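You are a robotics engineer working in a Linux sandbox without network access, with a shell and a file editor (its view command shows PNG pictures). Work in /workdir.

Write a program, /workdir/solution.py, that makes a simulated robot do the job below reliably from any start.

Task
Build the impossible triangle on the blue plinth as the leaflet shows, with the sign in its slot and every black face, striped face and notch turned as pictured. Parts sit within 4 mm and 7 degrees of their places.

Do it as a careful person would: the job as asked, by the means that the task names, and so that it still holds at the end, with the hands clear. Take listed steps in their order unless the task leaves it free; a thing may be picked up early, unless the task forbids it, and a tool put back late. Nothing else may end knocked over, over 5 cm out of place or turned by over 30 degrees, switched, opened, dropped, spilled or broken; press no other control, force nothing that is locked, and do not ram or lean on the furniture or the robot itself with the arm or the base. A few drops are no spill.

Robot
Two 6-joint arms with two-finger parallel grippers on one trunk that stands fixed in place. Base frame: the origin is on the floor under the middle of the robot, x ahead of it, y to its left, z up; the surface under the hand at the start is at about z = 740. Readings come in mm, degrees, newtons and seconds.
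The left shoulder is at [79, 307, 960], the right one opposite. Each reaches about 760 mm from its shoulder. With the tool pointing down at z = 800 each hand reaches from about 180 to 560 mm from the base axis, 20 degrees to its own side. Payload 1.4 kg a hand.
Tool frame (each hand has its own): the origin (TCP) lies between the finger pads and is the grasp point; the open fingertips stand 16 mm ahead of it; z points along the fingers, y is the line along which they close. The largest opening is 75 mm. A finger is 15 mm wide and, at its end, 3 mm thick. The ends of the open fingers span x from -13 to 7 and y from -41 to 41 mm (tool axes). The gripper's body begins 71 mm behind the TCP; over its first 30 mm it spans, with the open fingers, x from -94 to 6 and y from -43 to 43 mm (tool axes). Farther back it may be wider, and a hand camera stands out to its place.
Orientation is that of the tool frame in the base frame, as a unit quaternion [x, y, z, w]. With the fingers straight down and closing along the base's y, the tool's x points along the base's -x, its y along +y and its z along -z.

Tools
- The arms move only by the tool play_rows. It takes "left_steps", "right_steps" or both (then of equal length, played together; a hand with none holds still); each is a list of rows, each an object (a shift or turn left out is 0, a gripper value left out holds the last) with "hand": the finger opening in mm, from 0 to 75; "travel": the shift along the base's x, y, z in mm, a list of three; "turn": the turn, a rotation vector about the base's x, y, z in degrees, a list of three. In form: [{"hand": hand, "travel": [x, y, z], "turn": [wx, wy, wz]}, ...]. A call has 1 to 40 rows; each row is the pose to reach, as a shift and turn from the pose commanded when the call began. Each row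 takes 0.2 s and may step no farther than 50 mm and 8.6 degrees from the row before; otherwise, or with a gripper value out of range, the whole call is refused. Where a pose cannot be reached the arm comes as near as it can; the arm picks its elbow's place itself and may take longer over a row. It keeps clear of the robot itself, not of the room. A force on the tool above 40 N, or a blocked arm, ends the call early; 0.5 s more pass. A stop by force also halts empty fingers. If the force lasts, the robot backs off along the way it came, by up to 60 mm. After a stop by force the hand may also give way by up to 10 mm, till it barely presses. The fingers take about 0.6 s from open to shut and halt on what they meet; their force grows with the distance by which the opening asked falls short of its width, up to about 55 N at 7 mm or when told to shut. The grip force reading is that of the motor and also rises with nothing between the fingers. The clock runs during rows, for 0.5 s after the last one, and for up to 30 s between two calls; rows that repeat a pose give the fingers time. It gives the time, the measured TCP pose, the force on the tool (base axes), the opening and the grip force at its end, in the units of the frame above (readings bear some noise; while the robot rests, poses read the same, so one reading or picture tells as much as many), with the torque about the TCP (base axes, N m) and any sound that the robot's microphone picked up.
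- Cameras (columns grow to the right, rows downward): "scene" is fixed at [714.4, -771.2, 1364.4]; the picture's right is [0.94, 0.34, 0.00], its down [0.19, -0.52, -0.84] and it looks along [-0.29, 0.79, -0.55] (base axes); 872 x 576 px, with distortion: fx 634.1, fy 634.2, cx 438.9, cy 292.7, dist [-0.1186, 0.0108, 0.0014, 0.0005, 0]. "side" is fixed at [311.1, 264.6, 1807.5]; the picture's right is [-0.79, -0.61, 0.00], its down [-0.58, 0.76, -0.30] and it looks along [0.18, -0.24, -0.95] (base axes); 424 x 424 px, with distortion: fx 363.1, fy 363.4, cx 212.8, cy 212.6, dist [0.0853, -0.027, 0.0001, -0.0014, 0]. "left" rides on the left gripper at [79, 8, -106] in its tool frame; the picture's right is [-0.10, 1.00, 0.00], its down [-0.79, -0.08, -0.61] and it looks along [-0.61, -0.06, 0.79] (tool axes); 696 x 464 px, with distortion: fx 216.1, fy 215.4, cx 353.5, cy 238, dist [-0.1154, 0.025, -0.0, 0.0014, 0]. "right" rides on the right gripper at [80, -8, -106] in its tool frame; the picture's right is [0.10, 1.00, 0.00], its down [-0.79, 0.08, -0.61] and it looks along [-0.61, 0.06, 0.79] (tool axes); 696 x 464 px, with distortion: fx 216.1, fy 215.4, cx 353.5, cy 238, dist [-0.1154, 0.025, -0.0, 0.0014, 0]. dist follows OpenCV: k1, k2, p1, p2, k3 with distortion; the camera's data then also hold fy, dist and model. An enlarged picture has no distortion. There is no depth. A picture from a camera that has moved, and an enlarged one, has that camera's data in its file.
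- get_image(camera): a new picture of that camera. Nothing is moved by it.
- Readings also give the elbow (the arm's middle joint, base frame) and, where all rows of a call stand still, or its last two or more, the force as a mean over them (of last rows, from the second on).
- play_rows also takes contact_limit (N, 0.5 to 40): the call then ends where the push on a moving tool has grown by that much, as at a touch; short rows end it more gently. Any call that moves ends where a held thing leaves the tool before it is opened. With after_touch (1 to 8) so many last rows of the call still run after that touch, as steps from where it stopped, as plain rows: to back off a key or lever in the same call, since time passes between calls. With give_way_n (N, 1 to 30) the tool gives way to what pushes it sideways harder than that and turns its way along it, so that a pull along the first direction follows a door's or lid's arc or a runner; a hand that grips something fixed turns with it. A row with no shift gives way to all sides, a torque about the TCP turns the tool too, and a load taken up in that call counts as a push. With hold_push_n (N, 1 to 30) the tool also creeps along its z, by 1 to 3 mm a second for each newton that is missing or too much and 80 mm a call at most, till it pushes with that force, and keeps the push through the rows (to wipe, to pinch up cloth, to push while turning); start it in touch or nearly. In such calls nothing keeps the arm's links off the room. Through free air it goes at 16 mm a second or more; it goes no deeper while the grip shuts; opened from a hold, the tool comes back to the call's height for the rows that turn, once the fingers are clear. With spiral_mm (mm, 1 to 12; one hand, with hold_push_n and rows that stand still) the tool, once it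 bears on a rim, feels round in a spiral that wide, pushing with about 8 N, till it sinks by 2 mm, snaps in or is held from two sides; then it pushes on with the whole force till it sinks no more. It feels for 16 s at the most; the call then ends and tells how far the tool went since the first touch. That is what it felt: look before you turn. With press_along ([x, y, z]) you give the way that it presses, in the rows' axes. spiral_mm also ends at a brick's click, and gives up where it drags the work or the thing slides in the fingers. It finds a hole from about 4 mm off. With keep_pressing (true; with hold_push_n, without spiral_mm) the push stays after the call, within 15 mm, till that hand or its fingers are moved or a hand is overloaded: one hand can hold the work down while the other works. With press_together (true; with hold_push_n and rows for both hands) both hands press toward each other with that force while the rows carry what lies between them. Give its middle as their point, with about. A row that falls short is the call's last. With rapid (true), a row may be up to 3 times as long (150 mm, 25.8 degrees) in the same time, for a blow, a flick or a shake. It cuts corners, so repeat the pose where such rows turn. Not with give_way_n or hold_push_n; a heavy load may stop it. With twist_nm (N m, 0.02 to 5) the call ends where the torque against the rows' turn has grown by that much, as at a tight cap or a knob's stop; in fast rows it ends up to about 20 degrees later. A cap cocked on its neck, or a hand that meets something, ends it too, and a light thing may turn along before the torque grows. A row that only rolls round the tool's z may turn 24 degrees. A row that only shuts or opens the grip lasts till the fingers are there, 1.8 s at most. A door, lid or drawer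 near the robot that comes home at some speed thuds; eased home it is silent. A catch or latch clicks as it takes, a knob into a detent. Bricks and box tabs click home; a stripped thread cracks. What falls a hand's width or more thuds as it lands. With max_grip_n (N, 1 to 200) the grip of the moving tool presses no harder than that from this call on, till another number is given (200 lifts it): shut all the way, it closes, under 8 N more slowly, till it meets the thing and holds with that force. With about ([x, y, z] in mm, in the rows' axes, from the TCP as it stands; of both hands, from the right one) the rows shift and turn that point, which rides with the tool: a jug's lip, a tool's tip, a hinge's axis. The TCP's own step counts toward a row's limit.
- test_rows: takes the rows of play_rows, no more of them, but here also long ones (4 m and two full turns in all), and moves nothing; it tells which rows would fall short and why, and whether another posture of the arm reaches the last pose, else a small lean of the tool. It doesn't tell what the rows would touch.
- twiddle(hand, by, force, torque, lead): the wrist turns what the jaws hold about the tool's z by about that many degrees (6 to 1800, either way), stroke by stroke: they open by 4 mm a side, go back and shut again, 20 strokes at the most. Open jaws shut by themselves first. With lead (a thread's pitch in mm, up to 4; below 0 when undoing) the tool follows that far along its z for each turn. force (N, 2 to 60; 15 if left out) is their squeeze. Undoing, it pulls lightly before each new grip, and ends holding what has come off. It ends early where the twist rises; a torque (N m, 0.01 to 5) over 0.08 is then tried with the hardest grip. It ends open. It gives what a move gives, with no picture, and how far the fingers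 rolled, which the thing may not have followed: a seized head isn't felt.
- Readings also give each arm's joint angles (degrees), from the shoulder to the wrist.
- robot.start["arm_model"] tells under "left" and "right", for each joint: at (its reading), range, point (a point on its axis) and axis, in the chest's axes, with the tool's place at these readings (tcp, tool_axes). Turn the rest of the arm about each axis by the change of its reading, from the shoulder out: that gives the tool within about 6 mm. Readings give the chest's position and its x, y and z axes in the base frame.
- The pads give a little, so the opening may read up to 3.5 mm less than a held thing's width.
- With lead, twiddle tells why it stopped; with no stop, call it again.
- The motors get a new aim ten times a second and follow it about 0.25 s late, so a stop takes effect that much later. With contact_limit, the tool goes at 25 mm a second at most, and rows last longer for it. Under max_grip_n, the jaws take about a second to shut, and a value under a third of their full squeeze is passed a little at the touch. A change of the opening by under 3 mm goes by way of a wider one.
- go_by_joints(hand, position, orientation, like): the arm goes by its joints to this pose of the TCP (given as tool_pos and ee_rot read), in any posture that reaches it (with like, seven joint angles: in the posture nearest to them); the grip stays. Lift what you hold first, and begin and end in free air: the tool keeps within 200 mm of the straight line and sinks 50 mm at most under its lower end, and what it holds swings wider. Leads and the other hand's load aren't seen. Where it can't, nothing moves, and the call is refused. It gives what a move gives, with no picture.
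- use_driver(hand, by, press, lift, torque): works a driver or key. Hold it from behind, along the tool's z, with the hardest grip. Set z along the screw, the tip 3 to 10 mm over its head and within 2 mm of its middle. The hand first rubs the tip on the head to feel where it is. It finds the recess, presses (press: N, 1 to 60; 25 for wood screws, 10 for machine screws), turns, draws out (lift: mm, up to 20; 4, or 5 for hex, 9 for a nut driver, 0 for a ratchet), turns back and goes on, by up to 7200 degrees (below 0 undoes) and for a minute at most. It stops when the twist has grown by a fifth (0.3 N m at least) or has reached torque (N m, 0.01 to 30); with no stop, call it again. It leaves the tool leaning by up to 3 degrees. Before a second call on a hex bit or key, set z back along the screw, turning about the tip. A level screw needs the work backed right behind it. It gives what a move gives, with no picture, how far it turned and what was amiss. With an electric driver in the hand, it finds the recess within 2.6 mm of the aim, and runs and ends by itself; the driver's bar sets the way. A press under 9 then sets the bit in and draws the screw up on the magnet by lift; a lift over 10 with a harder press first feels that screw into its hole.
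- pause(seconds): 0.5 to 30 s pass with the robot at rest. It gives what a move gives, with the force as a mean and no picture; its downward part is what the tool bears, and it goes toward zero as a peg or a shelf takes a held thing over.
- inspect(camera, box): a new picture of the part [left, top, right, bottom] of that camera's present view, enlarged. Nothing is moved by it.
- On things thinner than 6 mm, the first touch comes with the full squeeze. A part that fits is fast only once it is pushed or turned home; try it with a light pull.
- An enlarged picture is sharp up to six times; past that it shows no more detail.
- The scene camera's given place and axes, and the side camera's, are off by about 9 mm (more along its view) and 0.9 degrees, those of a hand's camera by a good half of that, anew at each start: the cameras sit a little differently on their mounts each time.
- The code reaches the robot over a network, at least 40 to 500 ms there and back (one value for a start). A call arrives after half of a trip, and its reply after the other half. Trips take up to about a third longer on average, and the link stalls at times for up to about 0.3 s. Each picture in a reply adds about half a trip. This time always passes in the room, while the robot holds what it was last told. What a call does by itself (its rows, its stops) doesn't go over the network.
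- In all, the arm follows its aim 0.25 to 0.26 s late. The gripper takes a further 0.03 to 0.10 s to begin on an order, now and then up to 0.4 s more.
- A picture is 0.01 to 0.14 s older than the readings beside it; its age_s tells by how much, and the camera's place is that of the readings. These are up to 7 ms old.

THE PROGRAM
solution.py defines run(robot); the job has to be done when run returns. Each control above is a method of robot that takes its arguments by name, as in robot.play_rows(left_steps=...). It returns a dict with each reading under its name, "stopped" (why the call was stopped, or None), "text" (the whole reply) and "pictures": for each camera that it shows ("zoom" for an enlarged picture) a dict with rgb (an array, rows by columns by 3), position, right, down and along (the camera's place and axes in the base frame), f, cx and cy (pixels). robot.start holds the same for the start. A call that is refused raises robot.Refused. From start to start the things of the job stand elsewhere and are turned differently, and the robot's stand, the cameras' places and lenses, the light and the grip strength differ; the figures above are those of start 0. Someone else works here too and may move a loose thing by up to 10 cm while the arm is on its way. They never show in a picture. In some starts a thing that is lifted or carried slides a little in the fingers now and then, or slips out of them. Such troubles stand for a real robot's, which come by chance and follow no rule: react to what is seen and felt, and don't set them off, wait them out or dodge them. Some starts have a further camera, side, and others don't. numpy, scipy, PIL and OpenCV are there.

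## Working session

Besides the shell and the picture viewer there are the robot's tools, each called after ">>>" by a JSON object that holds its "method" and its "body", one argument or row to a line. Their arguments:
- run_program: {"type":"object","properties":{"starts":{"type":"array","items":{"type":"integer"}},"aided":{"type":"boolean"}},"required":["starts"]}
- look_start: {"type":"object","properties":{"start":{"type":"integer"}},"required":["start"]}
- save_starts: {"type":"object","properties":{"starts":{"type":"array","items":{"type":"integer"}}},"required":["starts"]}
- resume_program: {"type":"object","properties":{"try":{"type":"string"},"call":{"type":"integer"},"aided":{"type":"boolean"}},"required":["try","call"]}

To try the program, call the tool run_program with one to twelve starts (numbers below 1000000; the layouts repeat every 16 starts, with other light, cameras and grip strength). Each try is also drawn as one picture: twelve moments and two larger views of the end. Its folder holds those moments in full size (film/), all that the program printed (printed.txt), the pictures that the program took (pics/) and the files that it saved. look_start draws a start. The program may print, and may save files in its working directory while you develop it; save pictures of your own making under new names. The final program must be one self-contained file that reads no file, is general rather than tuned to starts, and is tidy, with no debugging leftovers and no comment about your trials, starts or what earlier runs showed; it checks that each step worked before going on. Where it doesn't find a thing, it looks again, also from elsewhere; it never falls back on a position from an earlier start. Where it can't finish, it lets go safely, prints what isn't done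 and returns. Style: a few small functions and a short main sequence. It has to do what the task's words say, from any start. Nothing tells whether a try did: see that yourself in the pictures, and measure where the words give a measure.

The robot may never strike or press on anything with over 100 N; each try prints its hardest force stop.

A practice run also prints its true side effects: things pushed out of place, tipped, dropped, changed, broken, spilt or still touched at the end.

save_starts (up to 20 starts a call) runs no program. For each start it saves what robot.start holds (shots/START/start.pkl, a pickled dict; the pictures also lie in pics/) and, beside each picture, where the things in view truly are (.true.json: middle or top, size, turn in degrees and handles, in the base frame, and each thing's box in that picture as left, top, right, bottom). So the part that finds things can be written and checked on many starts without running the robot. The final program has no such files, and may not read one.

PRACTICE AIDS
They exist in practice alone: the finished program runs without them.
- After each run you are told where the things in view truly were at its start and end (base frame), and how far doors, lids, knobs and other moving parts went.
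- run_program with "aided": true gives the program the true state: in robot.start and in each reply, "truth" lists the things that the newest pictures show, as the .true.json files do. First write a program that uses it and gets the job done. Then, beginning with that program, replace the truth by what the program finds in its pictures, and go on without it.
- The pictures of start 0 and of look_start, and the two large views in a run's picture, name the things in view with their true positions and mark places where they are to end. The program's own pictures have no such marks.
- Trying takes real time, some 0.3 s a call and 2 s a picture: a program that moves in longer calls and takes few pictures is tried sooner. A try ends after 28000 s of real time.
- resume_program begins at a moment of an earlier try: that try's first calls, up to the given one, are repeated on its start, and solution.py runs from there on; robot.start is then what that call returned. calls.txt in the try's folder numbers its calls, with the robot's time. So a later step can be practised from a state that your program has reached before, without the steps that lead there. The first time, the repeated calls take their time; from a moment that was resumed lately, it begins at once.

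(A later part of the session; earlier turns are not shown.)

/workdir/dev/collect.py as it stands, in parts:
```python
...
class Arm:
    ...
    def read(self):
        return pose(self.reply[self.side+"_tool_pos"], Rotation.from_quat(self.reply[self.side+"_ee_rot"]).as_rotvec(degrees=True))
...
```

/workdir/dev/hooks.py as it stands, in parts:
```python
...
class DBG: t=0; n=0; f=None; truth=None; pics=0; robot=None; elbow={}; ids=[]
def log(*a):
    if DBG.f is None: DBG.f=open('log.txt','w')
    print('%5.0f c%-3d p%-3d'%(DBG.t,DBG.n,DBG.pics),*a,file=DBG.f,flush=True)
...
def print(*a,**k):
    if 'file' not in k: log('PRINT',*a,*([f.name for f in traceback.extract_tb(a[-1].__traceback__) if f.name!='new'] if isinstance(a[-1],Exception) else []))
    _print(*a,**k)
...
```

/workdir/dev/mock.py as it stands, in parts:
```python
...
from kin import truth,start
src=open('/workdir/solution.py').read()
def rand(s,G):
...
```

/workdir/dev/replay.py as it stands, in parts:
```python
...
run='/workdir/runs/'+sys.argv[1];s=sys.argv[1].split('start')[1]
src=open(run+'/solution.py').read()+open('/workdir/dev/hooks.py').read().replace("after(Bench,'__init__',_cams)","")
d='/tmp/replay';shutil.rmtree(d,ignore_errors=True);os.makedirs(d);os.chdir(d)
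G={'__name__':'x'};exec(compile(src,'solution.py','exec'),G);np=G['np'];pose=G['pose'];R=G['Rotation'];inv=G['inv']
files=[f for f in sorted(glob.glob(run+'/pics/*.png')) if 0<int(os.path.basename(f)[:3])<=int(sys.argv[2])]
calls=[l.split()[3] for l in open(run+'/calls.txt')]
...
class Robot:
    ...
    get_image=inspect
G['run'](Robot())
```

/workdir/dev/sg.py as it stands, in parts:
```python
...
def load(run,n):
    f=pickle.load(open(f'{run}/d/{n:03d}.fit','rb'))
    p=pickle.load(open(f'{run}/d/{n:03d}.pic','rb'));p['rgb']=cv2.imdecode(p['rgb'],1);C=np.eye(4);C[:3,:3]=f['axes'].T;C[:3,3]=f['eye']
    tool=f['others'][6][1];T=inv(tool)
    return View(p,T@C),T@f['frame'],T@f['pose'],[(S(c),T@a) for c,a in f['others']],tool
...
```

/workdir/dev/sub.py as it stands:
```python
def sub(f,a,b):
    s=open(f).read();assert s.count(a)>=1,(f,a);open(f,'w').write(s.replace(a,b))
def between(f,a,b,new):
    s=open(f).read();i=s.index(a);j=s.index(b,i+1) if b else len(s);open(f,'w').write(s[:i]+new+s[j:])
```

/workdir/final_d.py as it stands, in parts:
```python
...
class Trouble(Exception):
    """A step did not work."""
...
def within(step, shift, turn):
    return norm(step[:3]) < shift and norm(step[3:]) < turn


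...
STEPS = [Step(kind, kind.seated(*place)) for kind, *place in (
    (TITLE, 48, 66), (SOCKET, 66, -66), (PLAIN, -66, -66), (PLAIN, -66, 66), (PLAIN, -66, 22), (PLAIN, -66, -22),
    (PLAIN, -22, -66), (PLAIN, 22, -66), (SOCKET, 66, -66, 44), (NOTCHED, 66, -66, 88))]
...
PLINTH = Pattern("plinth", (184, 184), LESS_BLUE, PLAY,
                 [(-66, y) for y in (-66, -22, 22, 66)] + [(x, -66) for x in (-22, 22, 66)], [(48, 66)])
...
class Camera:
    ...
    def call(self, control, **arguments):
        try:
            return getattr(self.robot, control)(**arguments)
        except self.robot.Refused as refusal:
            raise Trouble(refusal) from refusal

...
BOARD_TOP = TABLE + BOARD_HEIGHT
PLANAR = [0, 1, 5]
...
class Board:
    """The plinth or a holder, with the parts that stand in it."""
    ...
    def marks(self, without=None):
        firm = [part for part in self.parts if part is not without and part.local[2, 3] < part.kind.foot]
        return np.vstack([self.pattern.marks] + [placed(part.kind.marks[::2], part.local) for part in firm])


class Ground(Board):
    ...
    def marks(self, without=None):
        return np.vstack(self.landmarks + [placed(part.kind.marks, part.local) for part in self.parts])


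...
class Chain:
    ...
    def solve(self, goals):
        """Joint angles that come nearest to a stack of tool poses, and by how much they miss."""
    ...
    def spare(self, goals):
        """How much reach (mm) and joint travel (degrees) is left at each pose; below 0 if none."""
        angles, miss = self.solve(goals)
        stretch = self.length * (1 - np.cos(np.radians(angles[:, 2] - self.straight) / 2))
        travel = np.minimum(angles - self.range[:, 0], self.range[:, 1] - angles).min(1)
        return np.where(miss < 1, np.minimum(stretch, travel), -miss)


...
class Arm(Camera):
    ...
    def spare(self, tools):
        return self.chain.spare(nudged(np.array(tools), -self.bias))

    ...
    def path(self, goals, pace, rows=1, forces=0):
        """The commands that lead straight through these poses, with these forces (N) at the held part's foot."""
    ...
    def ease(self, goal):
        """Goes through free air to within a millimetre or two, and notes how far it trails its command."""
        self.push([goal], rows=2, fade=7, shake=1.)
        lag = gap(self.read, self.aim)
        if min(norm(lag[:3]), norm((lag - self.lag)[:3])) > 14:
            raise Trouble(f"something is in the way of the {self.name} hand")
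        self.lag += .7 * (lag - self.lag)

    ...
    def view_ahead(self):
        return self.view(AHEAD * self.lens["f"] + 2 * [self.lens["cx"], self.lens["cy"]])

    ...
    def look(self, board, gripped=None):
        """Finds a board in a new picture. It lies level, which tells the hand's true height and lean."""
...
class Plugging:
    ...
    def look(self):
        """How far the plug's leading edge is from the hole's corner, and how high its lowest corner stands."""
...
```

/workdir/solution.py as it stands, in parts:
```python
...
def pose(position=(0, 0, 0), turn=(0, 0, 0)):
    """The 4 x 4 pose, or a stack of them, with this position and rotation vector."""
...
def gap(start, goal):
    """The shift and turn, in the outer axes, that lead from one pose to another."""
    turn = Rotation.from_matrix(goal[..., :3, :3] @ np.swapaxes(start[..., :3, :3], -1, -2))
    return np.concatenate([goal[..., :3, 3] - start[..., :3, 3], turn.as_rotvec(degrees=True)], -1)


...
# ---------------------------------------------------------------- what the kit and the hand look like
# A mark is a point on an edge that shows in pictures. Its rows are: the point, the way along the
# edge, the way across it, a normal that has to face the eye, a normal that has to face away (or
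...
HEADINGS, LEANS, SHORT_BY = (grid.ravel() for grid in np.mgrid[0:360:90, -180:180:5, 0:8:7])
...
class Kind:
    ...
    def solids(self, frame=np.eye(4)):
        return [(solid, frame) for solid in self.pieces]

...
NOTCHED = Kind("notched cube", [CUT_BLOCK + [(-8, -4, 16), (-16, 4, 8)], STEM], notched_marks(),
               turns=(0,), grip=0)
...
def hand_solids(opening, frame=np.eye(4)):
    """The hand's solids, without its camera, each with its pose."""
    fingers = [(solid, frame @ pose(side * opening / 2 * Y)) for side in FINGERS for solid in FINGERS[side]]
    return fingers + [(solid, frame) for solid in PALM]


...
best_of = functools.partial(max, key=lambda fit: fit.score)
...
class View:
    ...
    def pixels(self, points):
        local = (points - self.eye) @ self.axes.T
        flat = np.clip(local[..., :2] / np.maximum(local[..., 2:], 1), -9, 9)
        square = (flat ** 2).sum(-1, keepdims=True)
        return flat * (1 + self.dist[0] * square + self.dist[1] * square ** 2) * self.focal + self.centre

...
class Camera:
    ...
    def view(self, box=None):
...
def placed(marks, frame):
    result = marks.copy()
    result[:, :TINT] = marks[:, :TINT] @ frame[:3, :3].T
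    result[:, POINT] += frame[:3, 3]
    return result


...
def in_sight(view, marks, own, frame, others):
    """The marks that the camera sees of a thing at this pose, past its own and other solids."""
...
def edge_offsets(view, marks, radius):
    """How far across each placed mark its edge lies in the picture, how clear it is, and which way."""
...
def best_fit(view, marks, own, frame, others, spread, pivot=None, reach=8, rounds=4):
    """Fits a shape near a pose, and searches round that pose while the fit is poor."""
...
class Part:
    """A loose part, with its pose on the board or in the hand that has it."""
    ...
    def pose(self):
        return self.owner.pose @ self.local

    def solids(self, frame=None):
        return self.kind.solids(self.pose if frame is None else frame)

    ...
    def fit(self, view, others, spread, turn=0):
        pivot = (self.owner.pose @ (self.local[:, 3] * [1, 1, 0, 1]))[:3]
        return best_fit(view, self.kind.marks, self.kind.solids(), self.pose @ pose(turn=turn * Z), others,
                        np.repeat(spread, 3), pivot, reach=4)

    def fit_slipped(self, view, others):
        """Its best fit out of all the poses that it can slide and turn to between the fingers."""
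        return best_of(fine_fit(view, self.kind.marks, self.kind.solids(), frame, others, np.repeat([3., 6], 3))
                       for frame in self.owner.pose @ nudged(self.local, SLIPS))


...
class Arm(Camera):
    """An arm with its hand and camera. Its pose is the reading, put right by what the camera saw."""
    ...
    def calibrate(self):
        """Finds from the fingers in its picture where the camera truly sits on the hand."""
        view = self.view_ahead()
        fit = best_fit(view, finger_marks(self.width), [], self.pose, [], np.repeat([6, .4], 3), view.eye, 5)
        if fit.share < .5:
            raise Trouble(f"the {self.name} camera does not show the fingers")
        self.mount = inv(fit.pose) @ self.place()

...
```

View /workdir/runs/047_start9021/film.png

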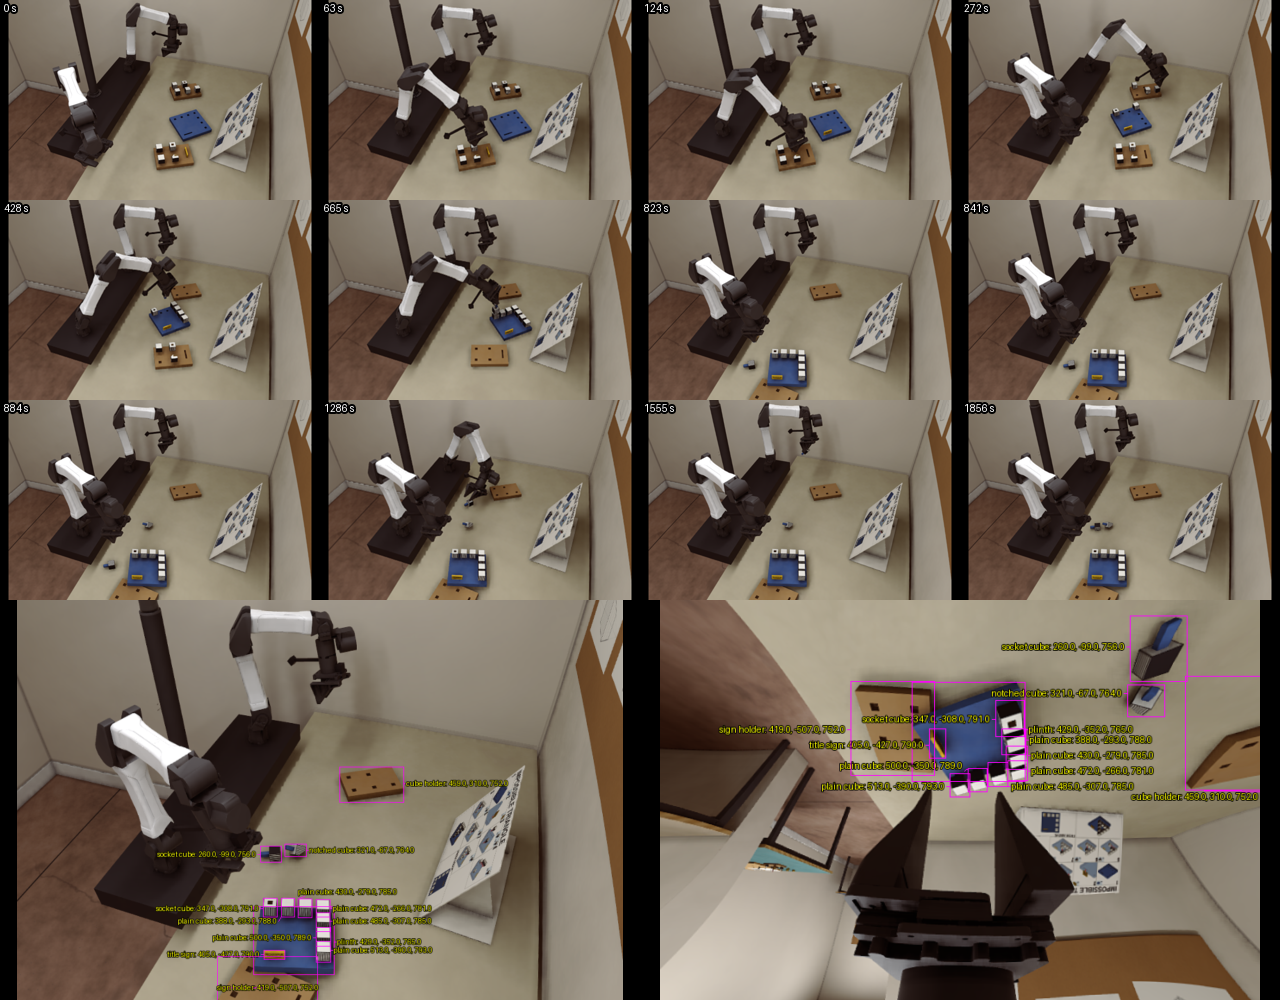

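>>> {"method": "save_starts", "body": {
  "starts": [9021]
}}

```text
shots/9021: start.pkl, pics/000_scene.true.json, pics/000_right.true.json, pics/000_left.true.json, pics/000_side.true.json
```

```bash
cd /workdir && timeout 570 python3 dev/replay.py 047_start9021 9999 | tail -8; sed -E 's/ +/ /g; s/\[ /[/g' /tmp/replay/log.txt > /tmp/l.txt; grep -E 'GRASP|DETOUR|dragged|PRINT|LOCATED plinth|FALLEN' /tmp/l.txt | tail -n +15 | cut -c1-130
```

```text
EXC AssertionError('1001_zoom') 0.0
```

```bash
cd /workdir && sed -i "s/if 0<int(os.path.basename(f)\[:3\])<=/if 0<int(os.path.basename(f).split('_')[0])<=/" dev/replay.py && timeout 570 python3 dev/replay.py 047_start9021 700 | tail -1; sed -E 's/ +/ /g; s/\[ /[/g' /tmp/replay/log.txt > /tmp/l.txt; awk '/GRASP notched/{n++} n>=1' /tmp/l.txt | grep -E 'GRASP|DETOUR|dragged|PRINT|LOCATED plinth|FALLEN|WAY|slide c|press c|meas \[|board plinth look' | sed 's/ dq .*//; s/worked build //' | cut -c1-110 | head -75
```

```text
EXC AssertionError() 357
```

```bash
cd /workdir && grep -E 'GRASP|DETOUR|dragged|PRINT' /tmp/l.txt | tail -4 | cut -c1-110; grep -v ' fit ' /tmp/l.txt | grep -B8 Traceback | cut -c1-130; tail -12 /tmp/l.txt | grep -v '\^' | cut -c1-120; awk '$3!="s"||$4!="play_rows"{printf "%s:%s:%s ",$1,int($2),substr($4,1,1)}' runs/047_start9021/calls.txt | tr ' ' '\n' | awk -F: '$2>620 && $2<830' | tr '\n' ' '
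```

```text
 268 c236 p131 GRASP plain cube left merit -10.6 head 270 lean 30 w 32.0 
 301 c267 p149 GRASP plain cube right merit -11.4 head 0 lean 35 w 32.0 
 339 c302 p169 GRASP plain cube right merit -11.6 head 0 lean 30 w 32.0 
 357 c319 p178 PRINT EXC AssertionError() 357
 346 c309 p173 meas board holder steer [525.9 -235.2 -66.1]
 346 c309 p173 steer 2.5 [-1.3 0.0 -1.0 0.4 0.2 0.3] lag [-1.3 -103.0 0.2]
 348 c311 p174 meas board holder take_hold [526.1 -235.4 -66.2]
 348 c311 p174 held 31.4 [-1.0 0.2 -1.0 0.4 0.1 0.1]
 352 c314 p175 meas [-0.6 0.8 0.5 0.9 -0.3 -0.2]
 353 c315 p176 meas board plinth plug_in [435.1 14.9 -134.5]
 355 c317 p177 meas board plinth steer [437.1 13.4 -135.6]
 357 c319 p178 meas board plinth steer [437.0 13.5 -135.6]
 357 c319 p178 Traceback (most recent call last):
 File "solution.py", line 717, in play
 reply = self.call("play_rows", **{self.name + "_steps": rows})
 File "solution.py", line 307, in call
 return getattr(self.robot, control)(**arguments)
 File "solution.py", line 1398, in f
 File "/workdir/dev/replay.py", line 17, in play_rows
 assert calls[G['DBG'].n]=='play_rows'
AssertionError

 357 c319 p178 PRINT EXC AssertionError() 357
416:621:i 418:626:i 419:626:i 423:637:i 425:640:i 426:640:i 428:643:i 430:645:i 433:654:i 434:654:i 436:658:i 437:659:i 439:662:i 441:664:i 443:667:i 444:667:i 446:673:i 447:673:i 449:680:i 450:680:i 452:689:g 453:690:i 454:692:g 455:692:i 456:695:g 457:695:g 458:695:i 459:697:i 460:700:g 461:700:i 462:702:g 463:702:i 464:703:g 465:703:i 467:709:i 468:710:i 470:717:i 472:719:i 473:719:i 475:723:i 477:725:i 479:728:i 480:728:i 482:733:i 484:741:i 486:744:i 487:744:i 489:747:i 491:750:i 493:753:i 494:753:i 496:755:i 498:760:i 499:761:i 501:764:i 503:767:i 505:769:i 506:769:i 508:772:i 509:772:i 511:777:i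 513:782:i 515:785:i 516:785:i 518:788:i 520:791:i 522:794:i 523:794:i 525:796:i 527:800:g 528:800:i 529:803:g 530:803:i 531:804:g 532:804:i 533:806:g 534:806:i 536:814:i 537:816:i 539:823:g 540:823:i 541:825:g 542:825:i 543:827:g 544:827:i 
```

```bash
cd /workdir && cat > dev/sheet.py <<'E'
"""sheet.py RUN_startN cols size call..."""
import sys,glob,os,cv2,numpy as np
run='/workdir/runs/'+sys.argv[1];cols,S=int(sys.argv[2]),int(sys.argv[3])
num=lambda f:int(os.path.basename(f).split('_')[0])
files=sorted([f for f in glob.glob(run+'/pics/*.png') if num(f)>0],key=num)
calls=[int(l.split()[0]) for l in open(run+'/calls.txt') if l.split()[3]!='play_rows']
m=dict(zip(calls,files));ims=[]
for c in map(int,sys.argv[4:]):
    im=cv2.imread(m[c]);k=S/max(im.shape[:2]);im=cv2.resize(im,None,fx=k,fy=k,interpolation=cv2.INTER_AREA)
    t=np.zeros((S,S,3),'u1');t[:im.shape[0],:im.shape[1]]=im[:S,:S];cv2.putText(t,str(c),(3,15),0,.5,(0,0,255),2);ims.append(t)
ims+=[ims[0]*0]*(-len(ims)%cols)
cv2.imwrite('/workdir/view/a.png',np.vstack([np.hstack(ims[i:i+cols]) for i in range(0,len(ims),cols)]));print(len(files),len(calls))
E
python3 dev/sheet.py 047_start9021 5 256 433 437 444 447 450 467 468 473 480 487 494 499 506 509 516 523 525 528 536 537
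```

```text
587 587
```

View /workdir/view/a.png

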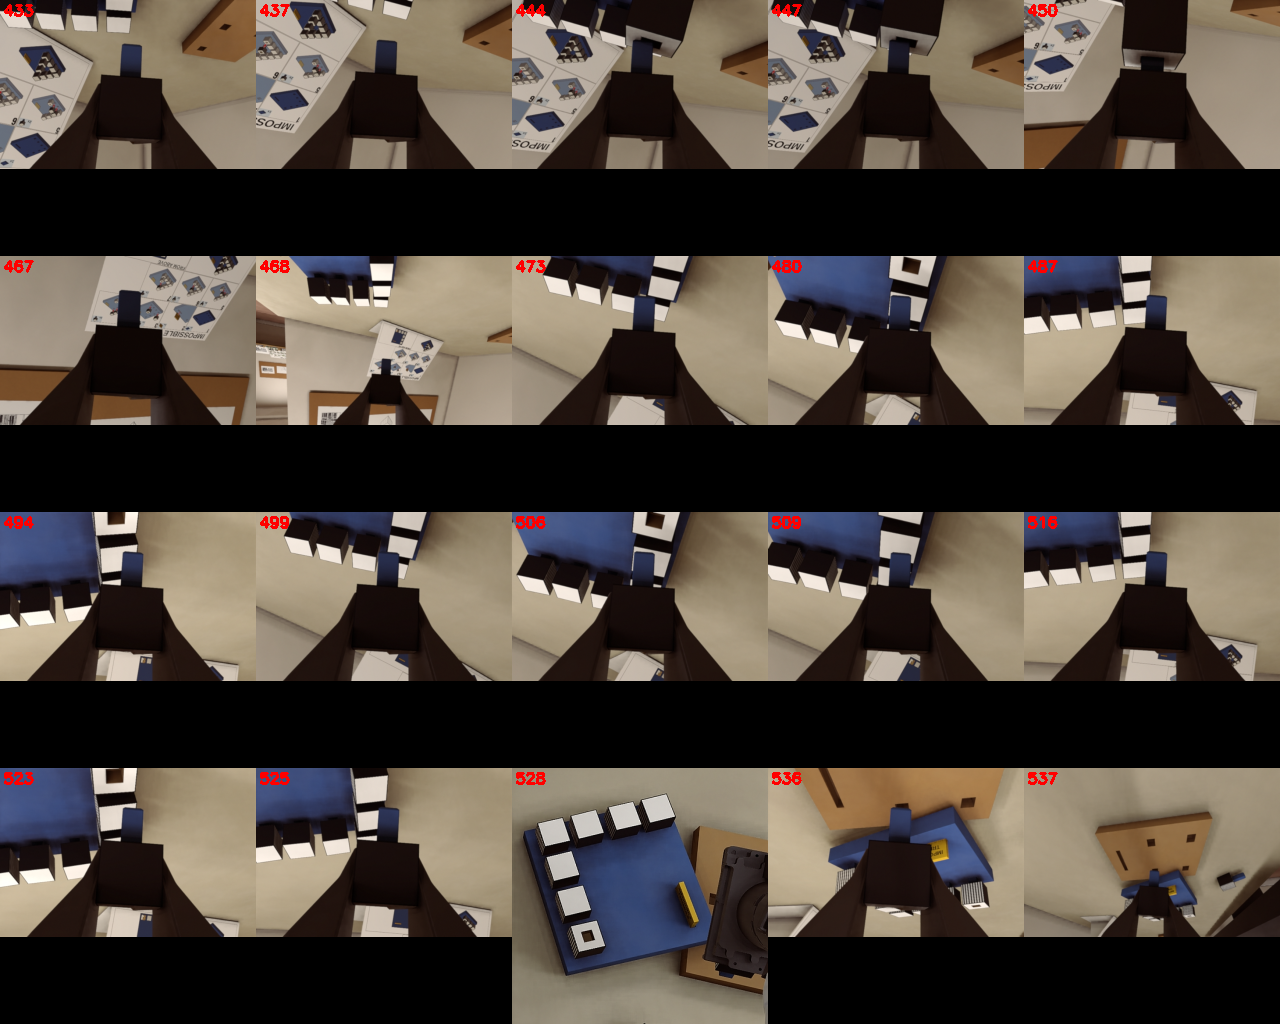

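```bash
cd /workdir && cat > /tmp/t3.py <<'E'
import sys,glob,os,json,pickle
exec(open('/workdir/solution.py').read());np.set_printoptions(precision=1,suppress=True)
run='/workdir/runs/047_start9021';num=lambda f:int(os.path.basename(f).split('_')[0])
files=sorted([f for f in glob.glob(run+'/pics/*.png') if num(f)>0],key=num)
M=dict(zip([int(l.split()[0]) for l in open(run+'/calls.txt') if l.split()[3]!='play_rows'],files))
def pic(c): f=M[c];p=json.load(open(f[:-3]+'json'));p['rgb']=cv2.imread(f)[...,::-1].copy();return p
class R:
    start=pickle.load(open('/workdir/shots/9021/start.pkl','rb'));c=4;Refused=KeyError
    def inspect(s,**k): return {'pictures':{'zoom':pic(R.c)}}
arm=Arm(R(),'right');arm.calibrate();arm.width=31.4
R.c=433;v=arm.view([0,0,50,50]);K=NOTCHED
f=best_of(best_fit(v,K.marks,K.solids(),arm.pose@inv(K.holds[i]),hand_solids(31.4,arm.pose),np.repeat([2.,4],3)) for i in np.where((HEADINGS==180)&(LEANS>=20)&(LEANS<=50))[0])
p=Part(K,arm,inv(arm.pose)@f.pose);ims=[]
for R.c in (433,437,444,447,450,467):
    v=arm.view([0,0,50,50]);o=hand_solids(31.4,arm.pose);f=p.fit(v,o,[.3,.6] if R.c in(444,447,450) else [2.,4]);s=p.fit_slipped(v,o)
    print(R.c,f.found,f.shown,gap(p.local,inv(arm.pose)@f.pose),'| slipped',s.found,s.shown,gap(p.local,inv(arm.pose)@s.pose),'tool',arm.pose[:3,3],'part z',f.pose[:3,2]*57)
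    if R.c in(447,450):
        im=(255*(v.rgb.clip(0,255)/255)**.55).astype('u1')[...,::-1].copy();mk=placed(in_sight(v,K.marks,K.solids(),f.pose,o),f.pose);off,cl,_=edge_offsets(v,mk,2)
        for q,g in zip(v.pixels(mk[:,0]),(cl>.2)&(abs(off)<1.2)): cv2.circle(im,tuple(q.round().astype(int)),1,(0,255,0) if g else (0,0,255),-1)
        ims.append(im[:,100:-100])
    if f.share>.4: p.local=inv(arm.pose)@f.pose
cv2.imwrite('/workdir/view/a.png',np.hstack(ims))
E
python3 /tmp/t3.py
```

```text
433 49 70 [ 0.   0.  -0.1  0.  -0.  -0. ] | slipped 51 72 [ 0.1  0.  -0.2  0.  -0.2 -0. ] tool [472.4  27.  960.6] part z [ 1.7  4.  56.8]
437 49 75 [-0.1 -0.1  0.2  0.1  0.2  0.2] | slipped 50 75 [ 0.1 -0.1 -0.1  0.1 -0.1  0.2] tool [470.3  23.6 929.7] part z [-15.5   4.5  54.7]
444 45 74 [ 0.4 -0.  -0.5 -0.1 -0.4 -0. ] | slipped 50 78 [ 0.1 -0.   0.   0.1  0.2 -0.1] tool [474.6  22.8 882.9] part z [-16.1   6.   54.3]
447 46 75 [-0.1 -0.   0.2  0.1  0.4  0.1] | slipped 26 34 [-4.   0.3 17.3 -3.1 25.1 -2.6] tool [465.8  27.6 882.5] part z [-15.4   5.6  54.6]
450 36 72 [-0.1 -0.1  0.   0.1  1.1  0.3] | slipped 37 72 [-0.2 -0.1  0.4  0.   1.6  0.1] tool [438.5  10.1 859.8] part z [-27.   -8.6  49.5]
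467 50 76 [-0.1 -0.  -0.2 -0.3 -0.1 -0.1] | slipped 51 76 [-0.3  0.   0.1 -0.3  0.2 -0.2] tool [ 338.2 -284.5  961.7] part z [-22.7  -1.8  52.2]
```

View /workdir/view/a.png

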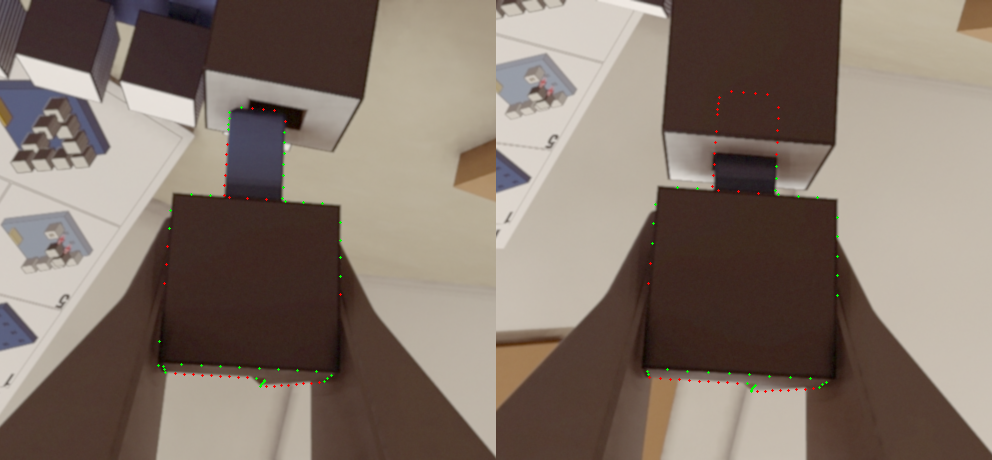

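```bash
cd /workdir && python3 - <<'E'
s=open('/tmp/t3.py').read();exec(s[:s.index('for R.c in')])
b=Board(PLINTH);b.pose=pose((552,20,BOARD_TOP),-139*Z)
for k,st in STEPS[:9]: Part(k,b,st)
for R.c in (434,436,439,441,443,446,449):
    for rep in range(1):
        _b=best_fit;F=[]
        def best_fit(*a,**k): F.append(_b(*a,**k));return F[-1]
        try: v=arm.look(b)
        except Trouble as e: print(e);v=arm.view_ahead()
        best_fit=_b
        print(R.c,F[0].found,F[0].shown,'read',arm.read[:3,3],arm.read[:3,2]*57,'bias',arm.bias,'board',gap(np.eye(4),b.pose)[PLANAR],'q',arm.chain.solve(arm.read[None])[0][0].round())
    if R.c>=443:
        im=(255*(v.rgb.clip(0,255)/255)**.7).astype('u1')[...,::-1].copy();mk=placed(in_sight(v,b.marks(),b.solids(np.eye(4)),b.pose,arm.solids()),b.pose);off,cl,_=edge_offsets(v,mk,2)
        for q,g in zip(v.pixels(mk[:,0]),(cl>.2)&(abs(off)<1.2)): cv2.circle(im,tuple(q.round().astype(int)),1,(0,255,0) if g else (0,0,255),-1)
        ims.append(im[:,40:480])
cv2.imwrite('/workdir/view/a.png',np.hstack(ims))
E
```

```text
434 230 328 read [472.4  27.  960.6] [ 20.2  20.7 -49.1] bias [-18.1   1.7   7.5   4.8   0.2  -6.4] board [ 552.   20. -139.] q [38. 41. 56. 53. 86. -9.]
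436 195 277 read [470.2  23.6 929.6] [ 33.5  21.  -41. ] bias [-18.1   1.7   9.1   6.3   0.2  -6.4] board [ 554.6   17.  -140.3] q [ 42.  28.  90.  19.  97. -14.]
439 192 272 read [473.6  24.6 892.1] [ 34.4  19.6 -41. ] bias [-18.1   1.7   8.3   6.5   0.1  -6.4] board [ 554.2   16.1 -140.3] q [ 42.  32.  93.  12.  98. -14.]
441 196 276 read [472.9  23.  890.6] [ 34.2  19.3 -41.3] bias [-18.1   1.7   8.2   6.5   0.1  -6.4] board [ 554.5   15.8 -140.3] q [ 42.  32.  93.  12.  98. -14.]
443 194 274 read [474.6  22.8 882.9] [ 34.3  19.2 -41.3] bias [-18.1   1.7   8.4   6.5  -0.2  -6.4] board [ 554.    16.7 -140.3] q [ 42.  32.  94.  11.  99. -14.]
446 167 275 read [465.9  27.6 882.6] [ 33.8  19.8 -41.4] bias [-18.1   1.7   8.7   6.4  -0.2  -6.4] board [ 551.8   18.  -139.7] q [ 43.  32.  95.  10.  98. -13.]
449 198 333 read [438.4   9.9 859.5] [ 40.6  30.5 -25.9] bias [-18.1   1.7  13.2   6.6   1.2  -6.4] board [ 554.5   14.8 -141.8] q [ 42.  25. 128. -36.  95. -14.]
```

View /workdir/view/a.png

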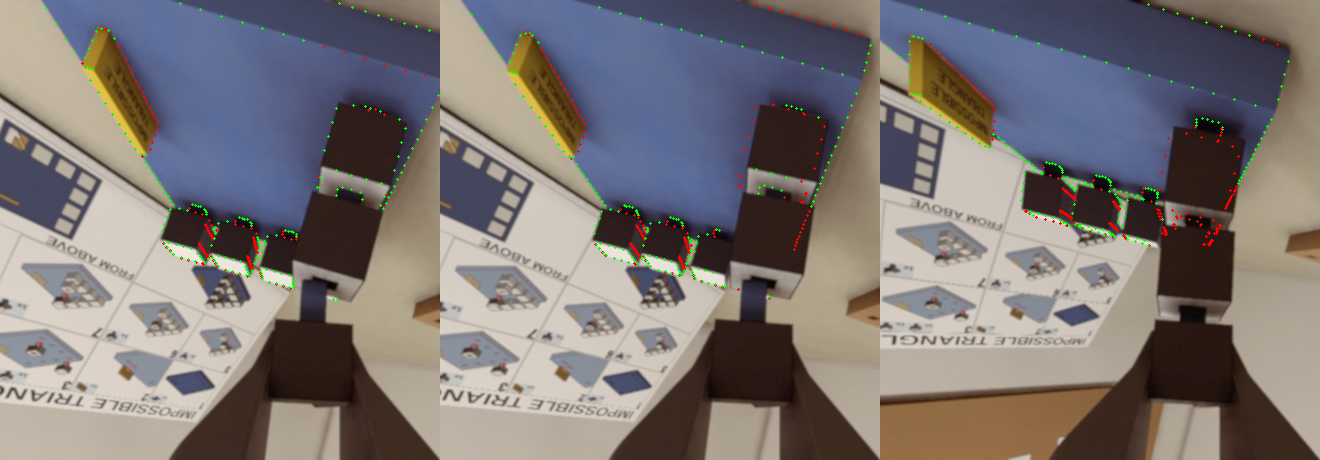

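>>> {"method": "save_starts", "body": {
  "starts": [9001,9002,9003,9004,9006,9007,9009,9010,9011,9012,9013,9014,9015,9016,9017,9018,9019,9020,9022,9023]
}}

```text
shots/9001: start.pkl, pics/000_scene.true.json, pics/000_right.true.json, pics/000_left.true.json, pics/000_side.true.json
shots/9002: start.pkl, pics/000_scene.true.json, pics/000_right.true.json, pics/000_left.true.json, pics/000_side.true.json
shots/9003: start.pkl, pics/000_scene.true.json, pics/000_right.true.json, pics/000_left.true.json, pics/000_side.true.json
shots/9004: start.pkl, pics/000_scene.true.json, pics/000_right.true.json, pics/000_left.true.json, pics/000_side.true.json
shots/9006: start.pkl, pics/000_scene.true.json, pics/000_right.true.json, pics/000_left.true.json, pics/000_side.true.json
shots/9007: start.pkl, pics/000_scene.true.json, pics/000_right.true.json, pics/000_left.true.json, pics/000_side.true.json
shots/9009: start.pkl, pics/000_scene.true.json, pics/000_right.true.json, pics/000_left.true.json, pics/000_side.true.json
shots/9010: start.pkl, pics/000_scene.true.json, pics/000_right.true.json, pics/000_left.true.json, pics/000_side.true.json
shots/9011: start.pkl, pics/000_scene.true.json, pics/000_right.true.json, pics/000_left.true.json, pics/000_side.true.json
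shots/9012: start.pkl, pics/000_scene.true.json, pics/000_right.true.json, pics/000_left.true.json, pics/000_side.true.json
shots/9013: start.pkl, pics/000_scene.true.json, pics/000_right.true.json, pics/000_left.true.json, pics/000_side.true.json
shots/9014: start.pkl, pics/000_scene.true.json, pics/000_right.true.json, pics/000_left.true.json, pics/000_side.true.json
shots/9015: start.pkl, pics/000_scene.true.json, pics/000_right.true.json, pics/000_left.true.json, pics/000_side.true.json
shots/9016: start.pkl, pics/000_scene.true.json, pics/000_right.true.json, pics/000_left.true.json, pics/000_side.true.json
shots/9017: start.pkl, pics/000_scene.true.json, pics/000_right.true.json, pics/000_left.true.json, pics/000_side.true.json
shots/9018: start.pkl, pics/000_scene.true.json, pics/000_right.true.json, pics/000_left.true.json, pics/000_side.true.json
shots/9019: start.pkl, pics/000_scene.true.json, pics/000_right.true.json, pics/000_left.true.json, pics/000_side.true.json
shots/9020: start.pkl, pics/000_scene.true.json, pics/000_right.true.json, pics/000_left.true.json, pics/000_side.true.json
shots/9022: start.pkl, pics/000_scene.true.json, pics/000_right.true.json, pics/000_left.true.json, pics/000_side.true.json
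shots/9023: start.pkl, pics/000_scene.true.json, pics/000_right.true.json, pics/000_left.true.json, pics/000_side.true.json
```

```bash
cd /workdir && nproc && python3 - <<'E'
s=open('dev/replay.py').read()
s=s.replace("d='/tmp/replay'","d='/tmp/replay'+os.environ.get('TAG','')")
s=s.replace("G['run'](Robot())","""exec('''
def steer(arm, board, goal, tolerance):
    for i in range(4):
        if arm.spare([board.pose @ goal])[0] < -2 * tolerance: raise Trouble("does not reach far enough")
        arm.ease(board.pose @ goal);arm.look(board)
        miss = gap(arm.pose, board.pose @ goal) * [1, 1, .7, 1, 1, 1]
        n=DBG.n;more=CALLS[n:n+2]==['play_rows','inspect'] and not (sys._getframe(1).f_code.co_name=='land' and tolerance==2.5 and CALLS[n+2]=='inspect')
        if sys._getframe(1).f_code.co_name=='take_hold' and tolerance==2.5: more=more and CALLS[n+3]=='inspect' or more and arm.opening<30
        if not more: return
_pf=Part.fit
def _f(p,view,others,spread,turn=0):
    f=_pf(p,view,others,spread,turn)
    if isinstance(p.owner,Arm):
        r=[p.kind.name.split()[0],sys._getframe(4).f_code.co_name,f.found,f.shown,'%.1f %.1f'%(norm(gap(p.pose,f.pose)[:3]),norm(gap(p.pose,f.pose)[3:]))]
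        if f.share<.68: s=p.fit_slipped(view,others);r+=[s.found,s.shown,'%.0f %.0f'%(norm(gap(f.pose,s.pose)[:3]),norm(gap(f.pose,s.pose)[3:]))]
        log('INHAND',*r)
    return f
Part.fit=_f
''',G);G['CALLS']=calls
G['run'](Robot())""")
open('dev/replay.py','w').write(s)
E
ls runs | grep -E '^04[47]_' | OMP_NUM_THREADS=1 OPENBLAS_NUM_THREADS=1 xargs -P 4 -I{} sh -c 'TAG={} python3 dev/replay.py {} 9999 2>&1 | tail -1 | cut -c1-10' | sort | uniq -c
```

```text
2
     24 EXC Assert
```

```bash
cd /workdir && python3 - <<'E'
exec(open('dev/sub.py').read())
sub('dev/replay.py',"more=more and CALLS[n+3]=='inspect' or more and arm.opening<30","more=CALLS[n+3]=='inspect' if 'drag' not in [f.name for f in traceback.extract_stack()] else not within(miss,tolerance,tolerance)")
E
ls runs | grep -E '^04[47]_' | OMP_NUM_THREADS=1 OPENBLAS_NUM_THREADS=1 xargs -P 2 -I{} sh -c 'echo {} $(TAG={} python3 dev/replay.py {} 9999 2>&1 | tail -1 | cut -c1-30)' > /tmp/rp.txt; grep -v 'ran to' /tmp/rp.txt
```

```text
044_start9002 EXC AssertionError() 0.0
044_start9003 EXC AssertionError() 0.0
044_start9004 EXC AssertionError() 0.0
044_start9008 EXC AssertionError() 0.0
047_start9012 EXC AssertionError() 0.0
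047_start9013 EXC AssertionError() 0.0
047_start9014 EXC AssertionError() 0.0
047_start9016 EXC AssertionError() 313
047_start9017 EXC AssertionError() 0.0
047_start9018 EXC AssertionError() 0.0
047_start9019 EXC AssertionError() 0.0
047_start9020 EXC AssertionError() 0.0
047_start9021 EXC AssertionError('1001_zoom'
047_start9023 EXC AssertionError() 0.0
```

```bash
cd /workdir && TAG=047_start9021 python3 dev/replay.py 047_start9021 700 | tail -1; for d in /tmp/replay04*; do echo -n "${d: -4}:$(grep -c INHAND $d/log.txt) "; done; echo; grep -v ' fit ' /tmp/replay047_start9012/log.txt | grep -B3 -A30 Traceback | grep -E ' c[0-9]+ |, in ' | sed -E 's/ +/ /g; s/File.*, in//' | cut -c1-80 | tr '\n' ';'; echo; grep -H INHAND /tmp/replay04*/log.txt | sed -E 's/.*start([0-9]+)\/log.txt: *[0-9]+/\1/; s/ +/ /g; s/p[0-9]+ INHAND //' > /tmp/inhand.txt; awk 'NF>8' /tmp/inhand.txt | wc -l;  awk 'NF>8 && ($11>3 || $5/$6<.55)' /tmp/inhand.txt | head -40
```

```text
EXC AssertionError() 0.0
9000:58 9001:57 9002:0 9003:0 9004:0 9005:80 9006:50 9007:59 9008:0 9009:53 9010:56 9011:47 9012:18 9013:0 9014:0 9015:60 9016:34 9017:0 9018:0 9019:0 9020:5 9021:50 9022:51 9023:18 
 208 c177 p97 GRASP plain cube left merit -10.2 head 90 lean 30 w 32.0 ; 211 c179 p98 meas board holder take_hold [450.3 245.6 -75.0]; 0 c180 p98 PRINT Trouble: something is in the way of the left hand worked build; 0 c180 p98 Traceback (most recent call last):;  run;  run;  worked;  build;  stand_back;  park;  travel;  play;  call;  f;  play_rows;
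31
9000 c86 socket look 17 94 1.2 2.6 56 84 13 7
9005 c449 notched plug_in 19 77 19.5 28.2 67 76 4 15
9015 c432 notched look 40 73 0.1 0.2 24 40 2 12
9015 c435 notched look 40 73 0.1 0.4 29 40 4 8
9015 c438 notched look 45 74 0.6 1.5 30 40 5 10
9015 c441 notched look 39 73 0.1 0.3 16 23 27 14
9015 c444 notched look 40 60 0.1 0.2 23 29 5 10
```

```bash
cd /workdir && python3 - <<'E'
exec(open('dev/sub.py').read())
sub('dev/replay.py',"src=open(run+'/solution.py').read()+","src=open(run+'/solution.py').read().replace('[:3])) > 14','[:3])) > 1e9')+")
E
(grep -v 'ran to' /tmp/rp.txt | cut -d' ' -f1 | sort -r | OMP_NUM_THREADS=1 OPENBLAS_NUM_THREADS=1 timeout 570 xargs -P 2 -I{} sh -c 'echo {} $(TAG={} python3 dev/replay.py {} 990 2>&1 | tail -1 | cut -c1-30)') | grep -v 'ran to';  grep -H INHAND /tmp/replay04*/log.txt | sed -E 's/.*start([0-9]+)\/log.txt: *[0-9]+/\1/; s/ +/ /g; s/p[0-9]+ INHAND //' > /tmp/inhand.txt; wc -l < /tmp/inhand.txt; awk 'NF>8' /tmp/inhand.txt | wc -l;  awk 'NF>8 && ($11>3 || $5/$6<.55)' /tmp/inhand.txt | head -40; python3 - <<'E'
import numpy as np
R=[l.split() for l in open('/tmp/inhand.txt')]
for k in('sign','plain','socket','notched'):
    for w in('plug_in','land','look'):
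        a=np.array([r[4:8] for r in R if r[2]==k and r[3]==w],float)
        print(k,w,len(a),'found',np.percentile(a[:,0],[0,5,50]),'share',np.percentile(a[:,0]/a[:,1],[0,5,50]).round(2),'shift',np.percentile(a[:,2],[95,100]).round(1),'turn',np.percentile(a[:,3],[95,100]).round(1))
E
```

```text
047_start9023 EXC AssertionError() 0.0
047_start9020 EXC AssertionError() 0.0
047_start9019 EXC AssertionError() 0.0
047_start9018 EXC AssertionError() 0.0
047_start9021 EXC AssertionError('496_side')
047_start9017 EXC AssertionError() 0.0
047_start9014 EXC AssertionError() 0.0
047_start9013 EXC AssertionError() 0.0
047_start9016 EXC AssertionError() 313
044_start9008 EXC AssertionError() 0.0
047_start9012 EXC AssertionError() 0.0
044_start9004 EXC AssertionError() 0.0
044_start9003 EXC AssertionError() 0.0
044_start9002 EXC AssertionError() 0.0
706
36
9000 c86 socket look 17 94 1.2 2.6 56 84 13 7
9005 c449 notched plug_in 19 77 19.5 28.2 67 76 4 15
9015 c432 notched look 40 73 0.1 0.2 24 40 2 12
9015 c435 notched look 40 73 0.1 0.4 29 40 4 8
9015 c438 notched look 45 74 0.6 1.5 30 40 5 10
9015 c441 notched look 39 73 0.1 0.3 16 23 27 14
9015 c444 notched look 40 60 0.1 0.2 23 29 5 10
9021 c437 notched land 47 76 0.2 0.2 30 37 6 12
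9021 c450 notched look 36 72 0.2 1.1 37 72 0 1
sign plug_in 17 found [45. 45. 52.] share [0.82 0.86 0.96] shift [2.4 3.4] turn [1.1 2.6]
sign land 17 found [44. 44. 52.] share [0.82 0.84 0.96] shift [0.5 0.5] turn [0.3 0.3]
sign look 58 found [19.  20.  33.5] share [0.85 0.88 1.  ] shift [0.3 0.4] turn [0.4 0.5]
plain plug_in 73 found [ 49.   57.6 103. ] share [0.65 0.76 0.86] shift [3.1 6.2] turn [3.3 7.6]
plain land 72 found [ 50.   56.1 101.5] share [0.68 0.73 0.84] shift [0.3 1.8] turn [0.5 2.5]
plain look 228 found [27. 33. 59.] share [0.62 0.7  0.85] shift [0.2 0.8] turn [0.4 0.7]
socket plug_in 25 found [69.  72.2 87. ] share [0.71 0.72 0.84] shift [10.2 20.1] turn [6.6 7.8]
socket land 25 found [69. 74. 96.] share [0.78 0.8  0.87] shift [0.3 2. ] turn [1.1 2.3]
socket look 81 found [17. 69. 89.] share [0.18 0.78 0.89] shift [0.3 3.4] turn [0.2 4.4]
notched plug_in 22 found [19.  49.2 62. ] share [0.25 0.65 0.77] shift [ 2.1 19.5] turn [ 1.8 28.2]
notched land 20 found [47.  52.7 62. ] share [0.62 0.66 0.77] shift [0.4 0.4] turn [1.1 1.1]
notched look 68 found [36.  40.  54.5] share [0.5  0.57 0.77] shift [0.5 0.6] turn [0.9 1.5]
```

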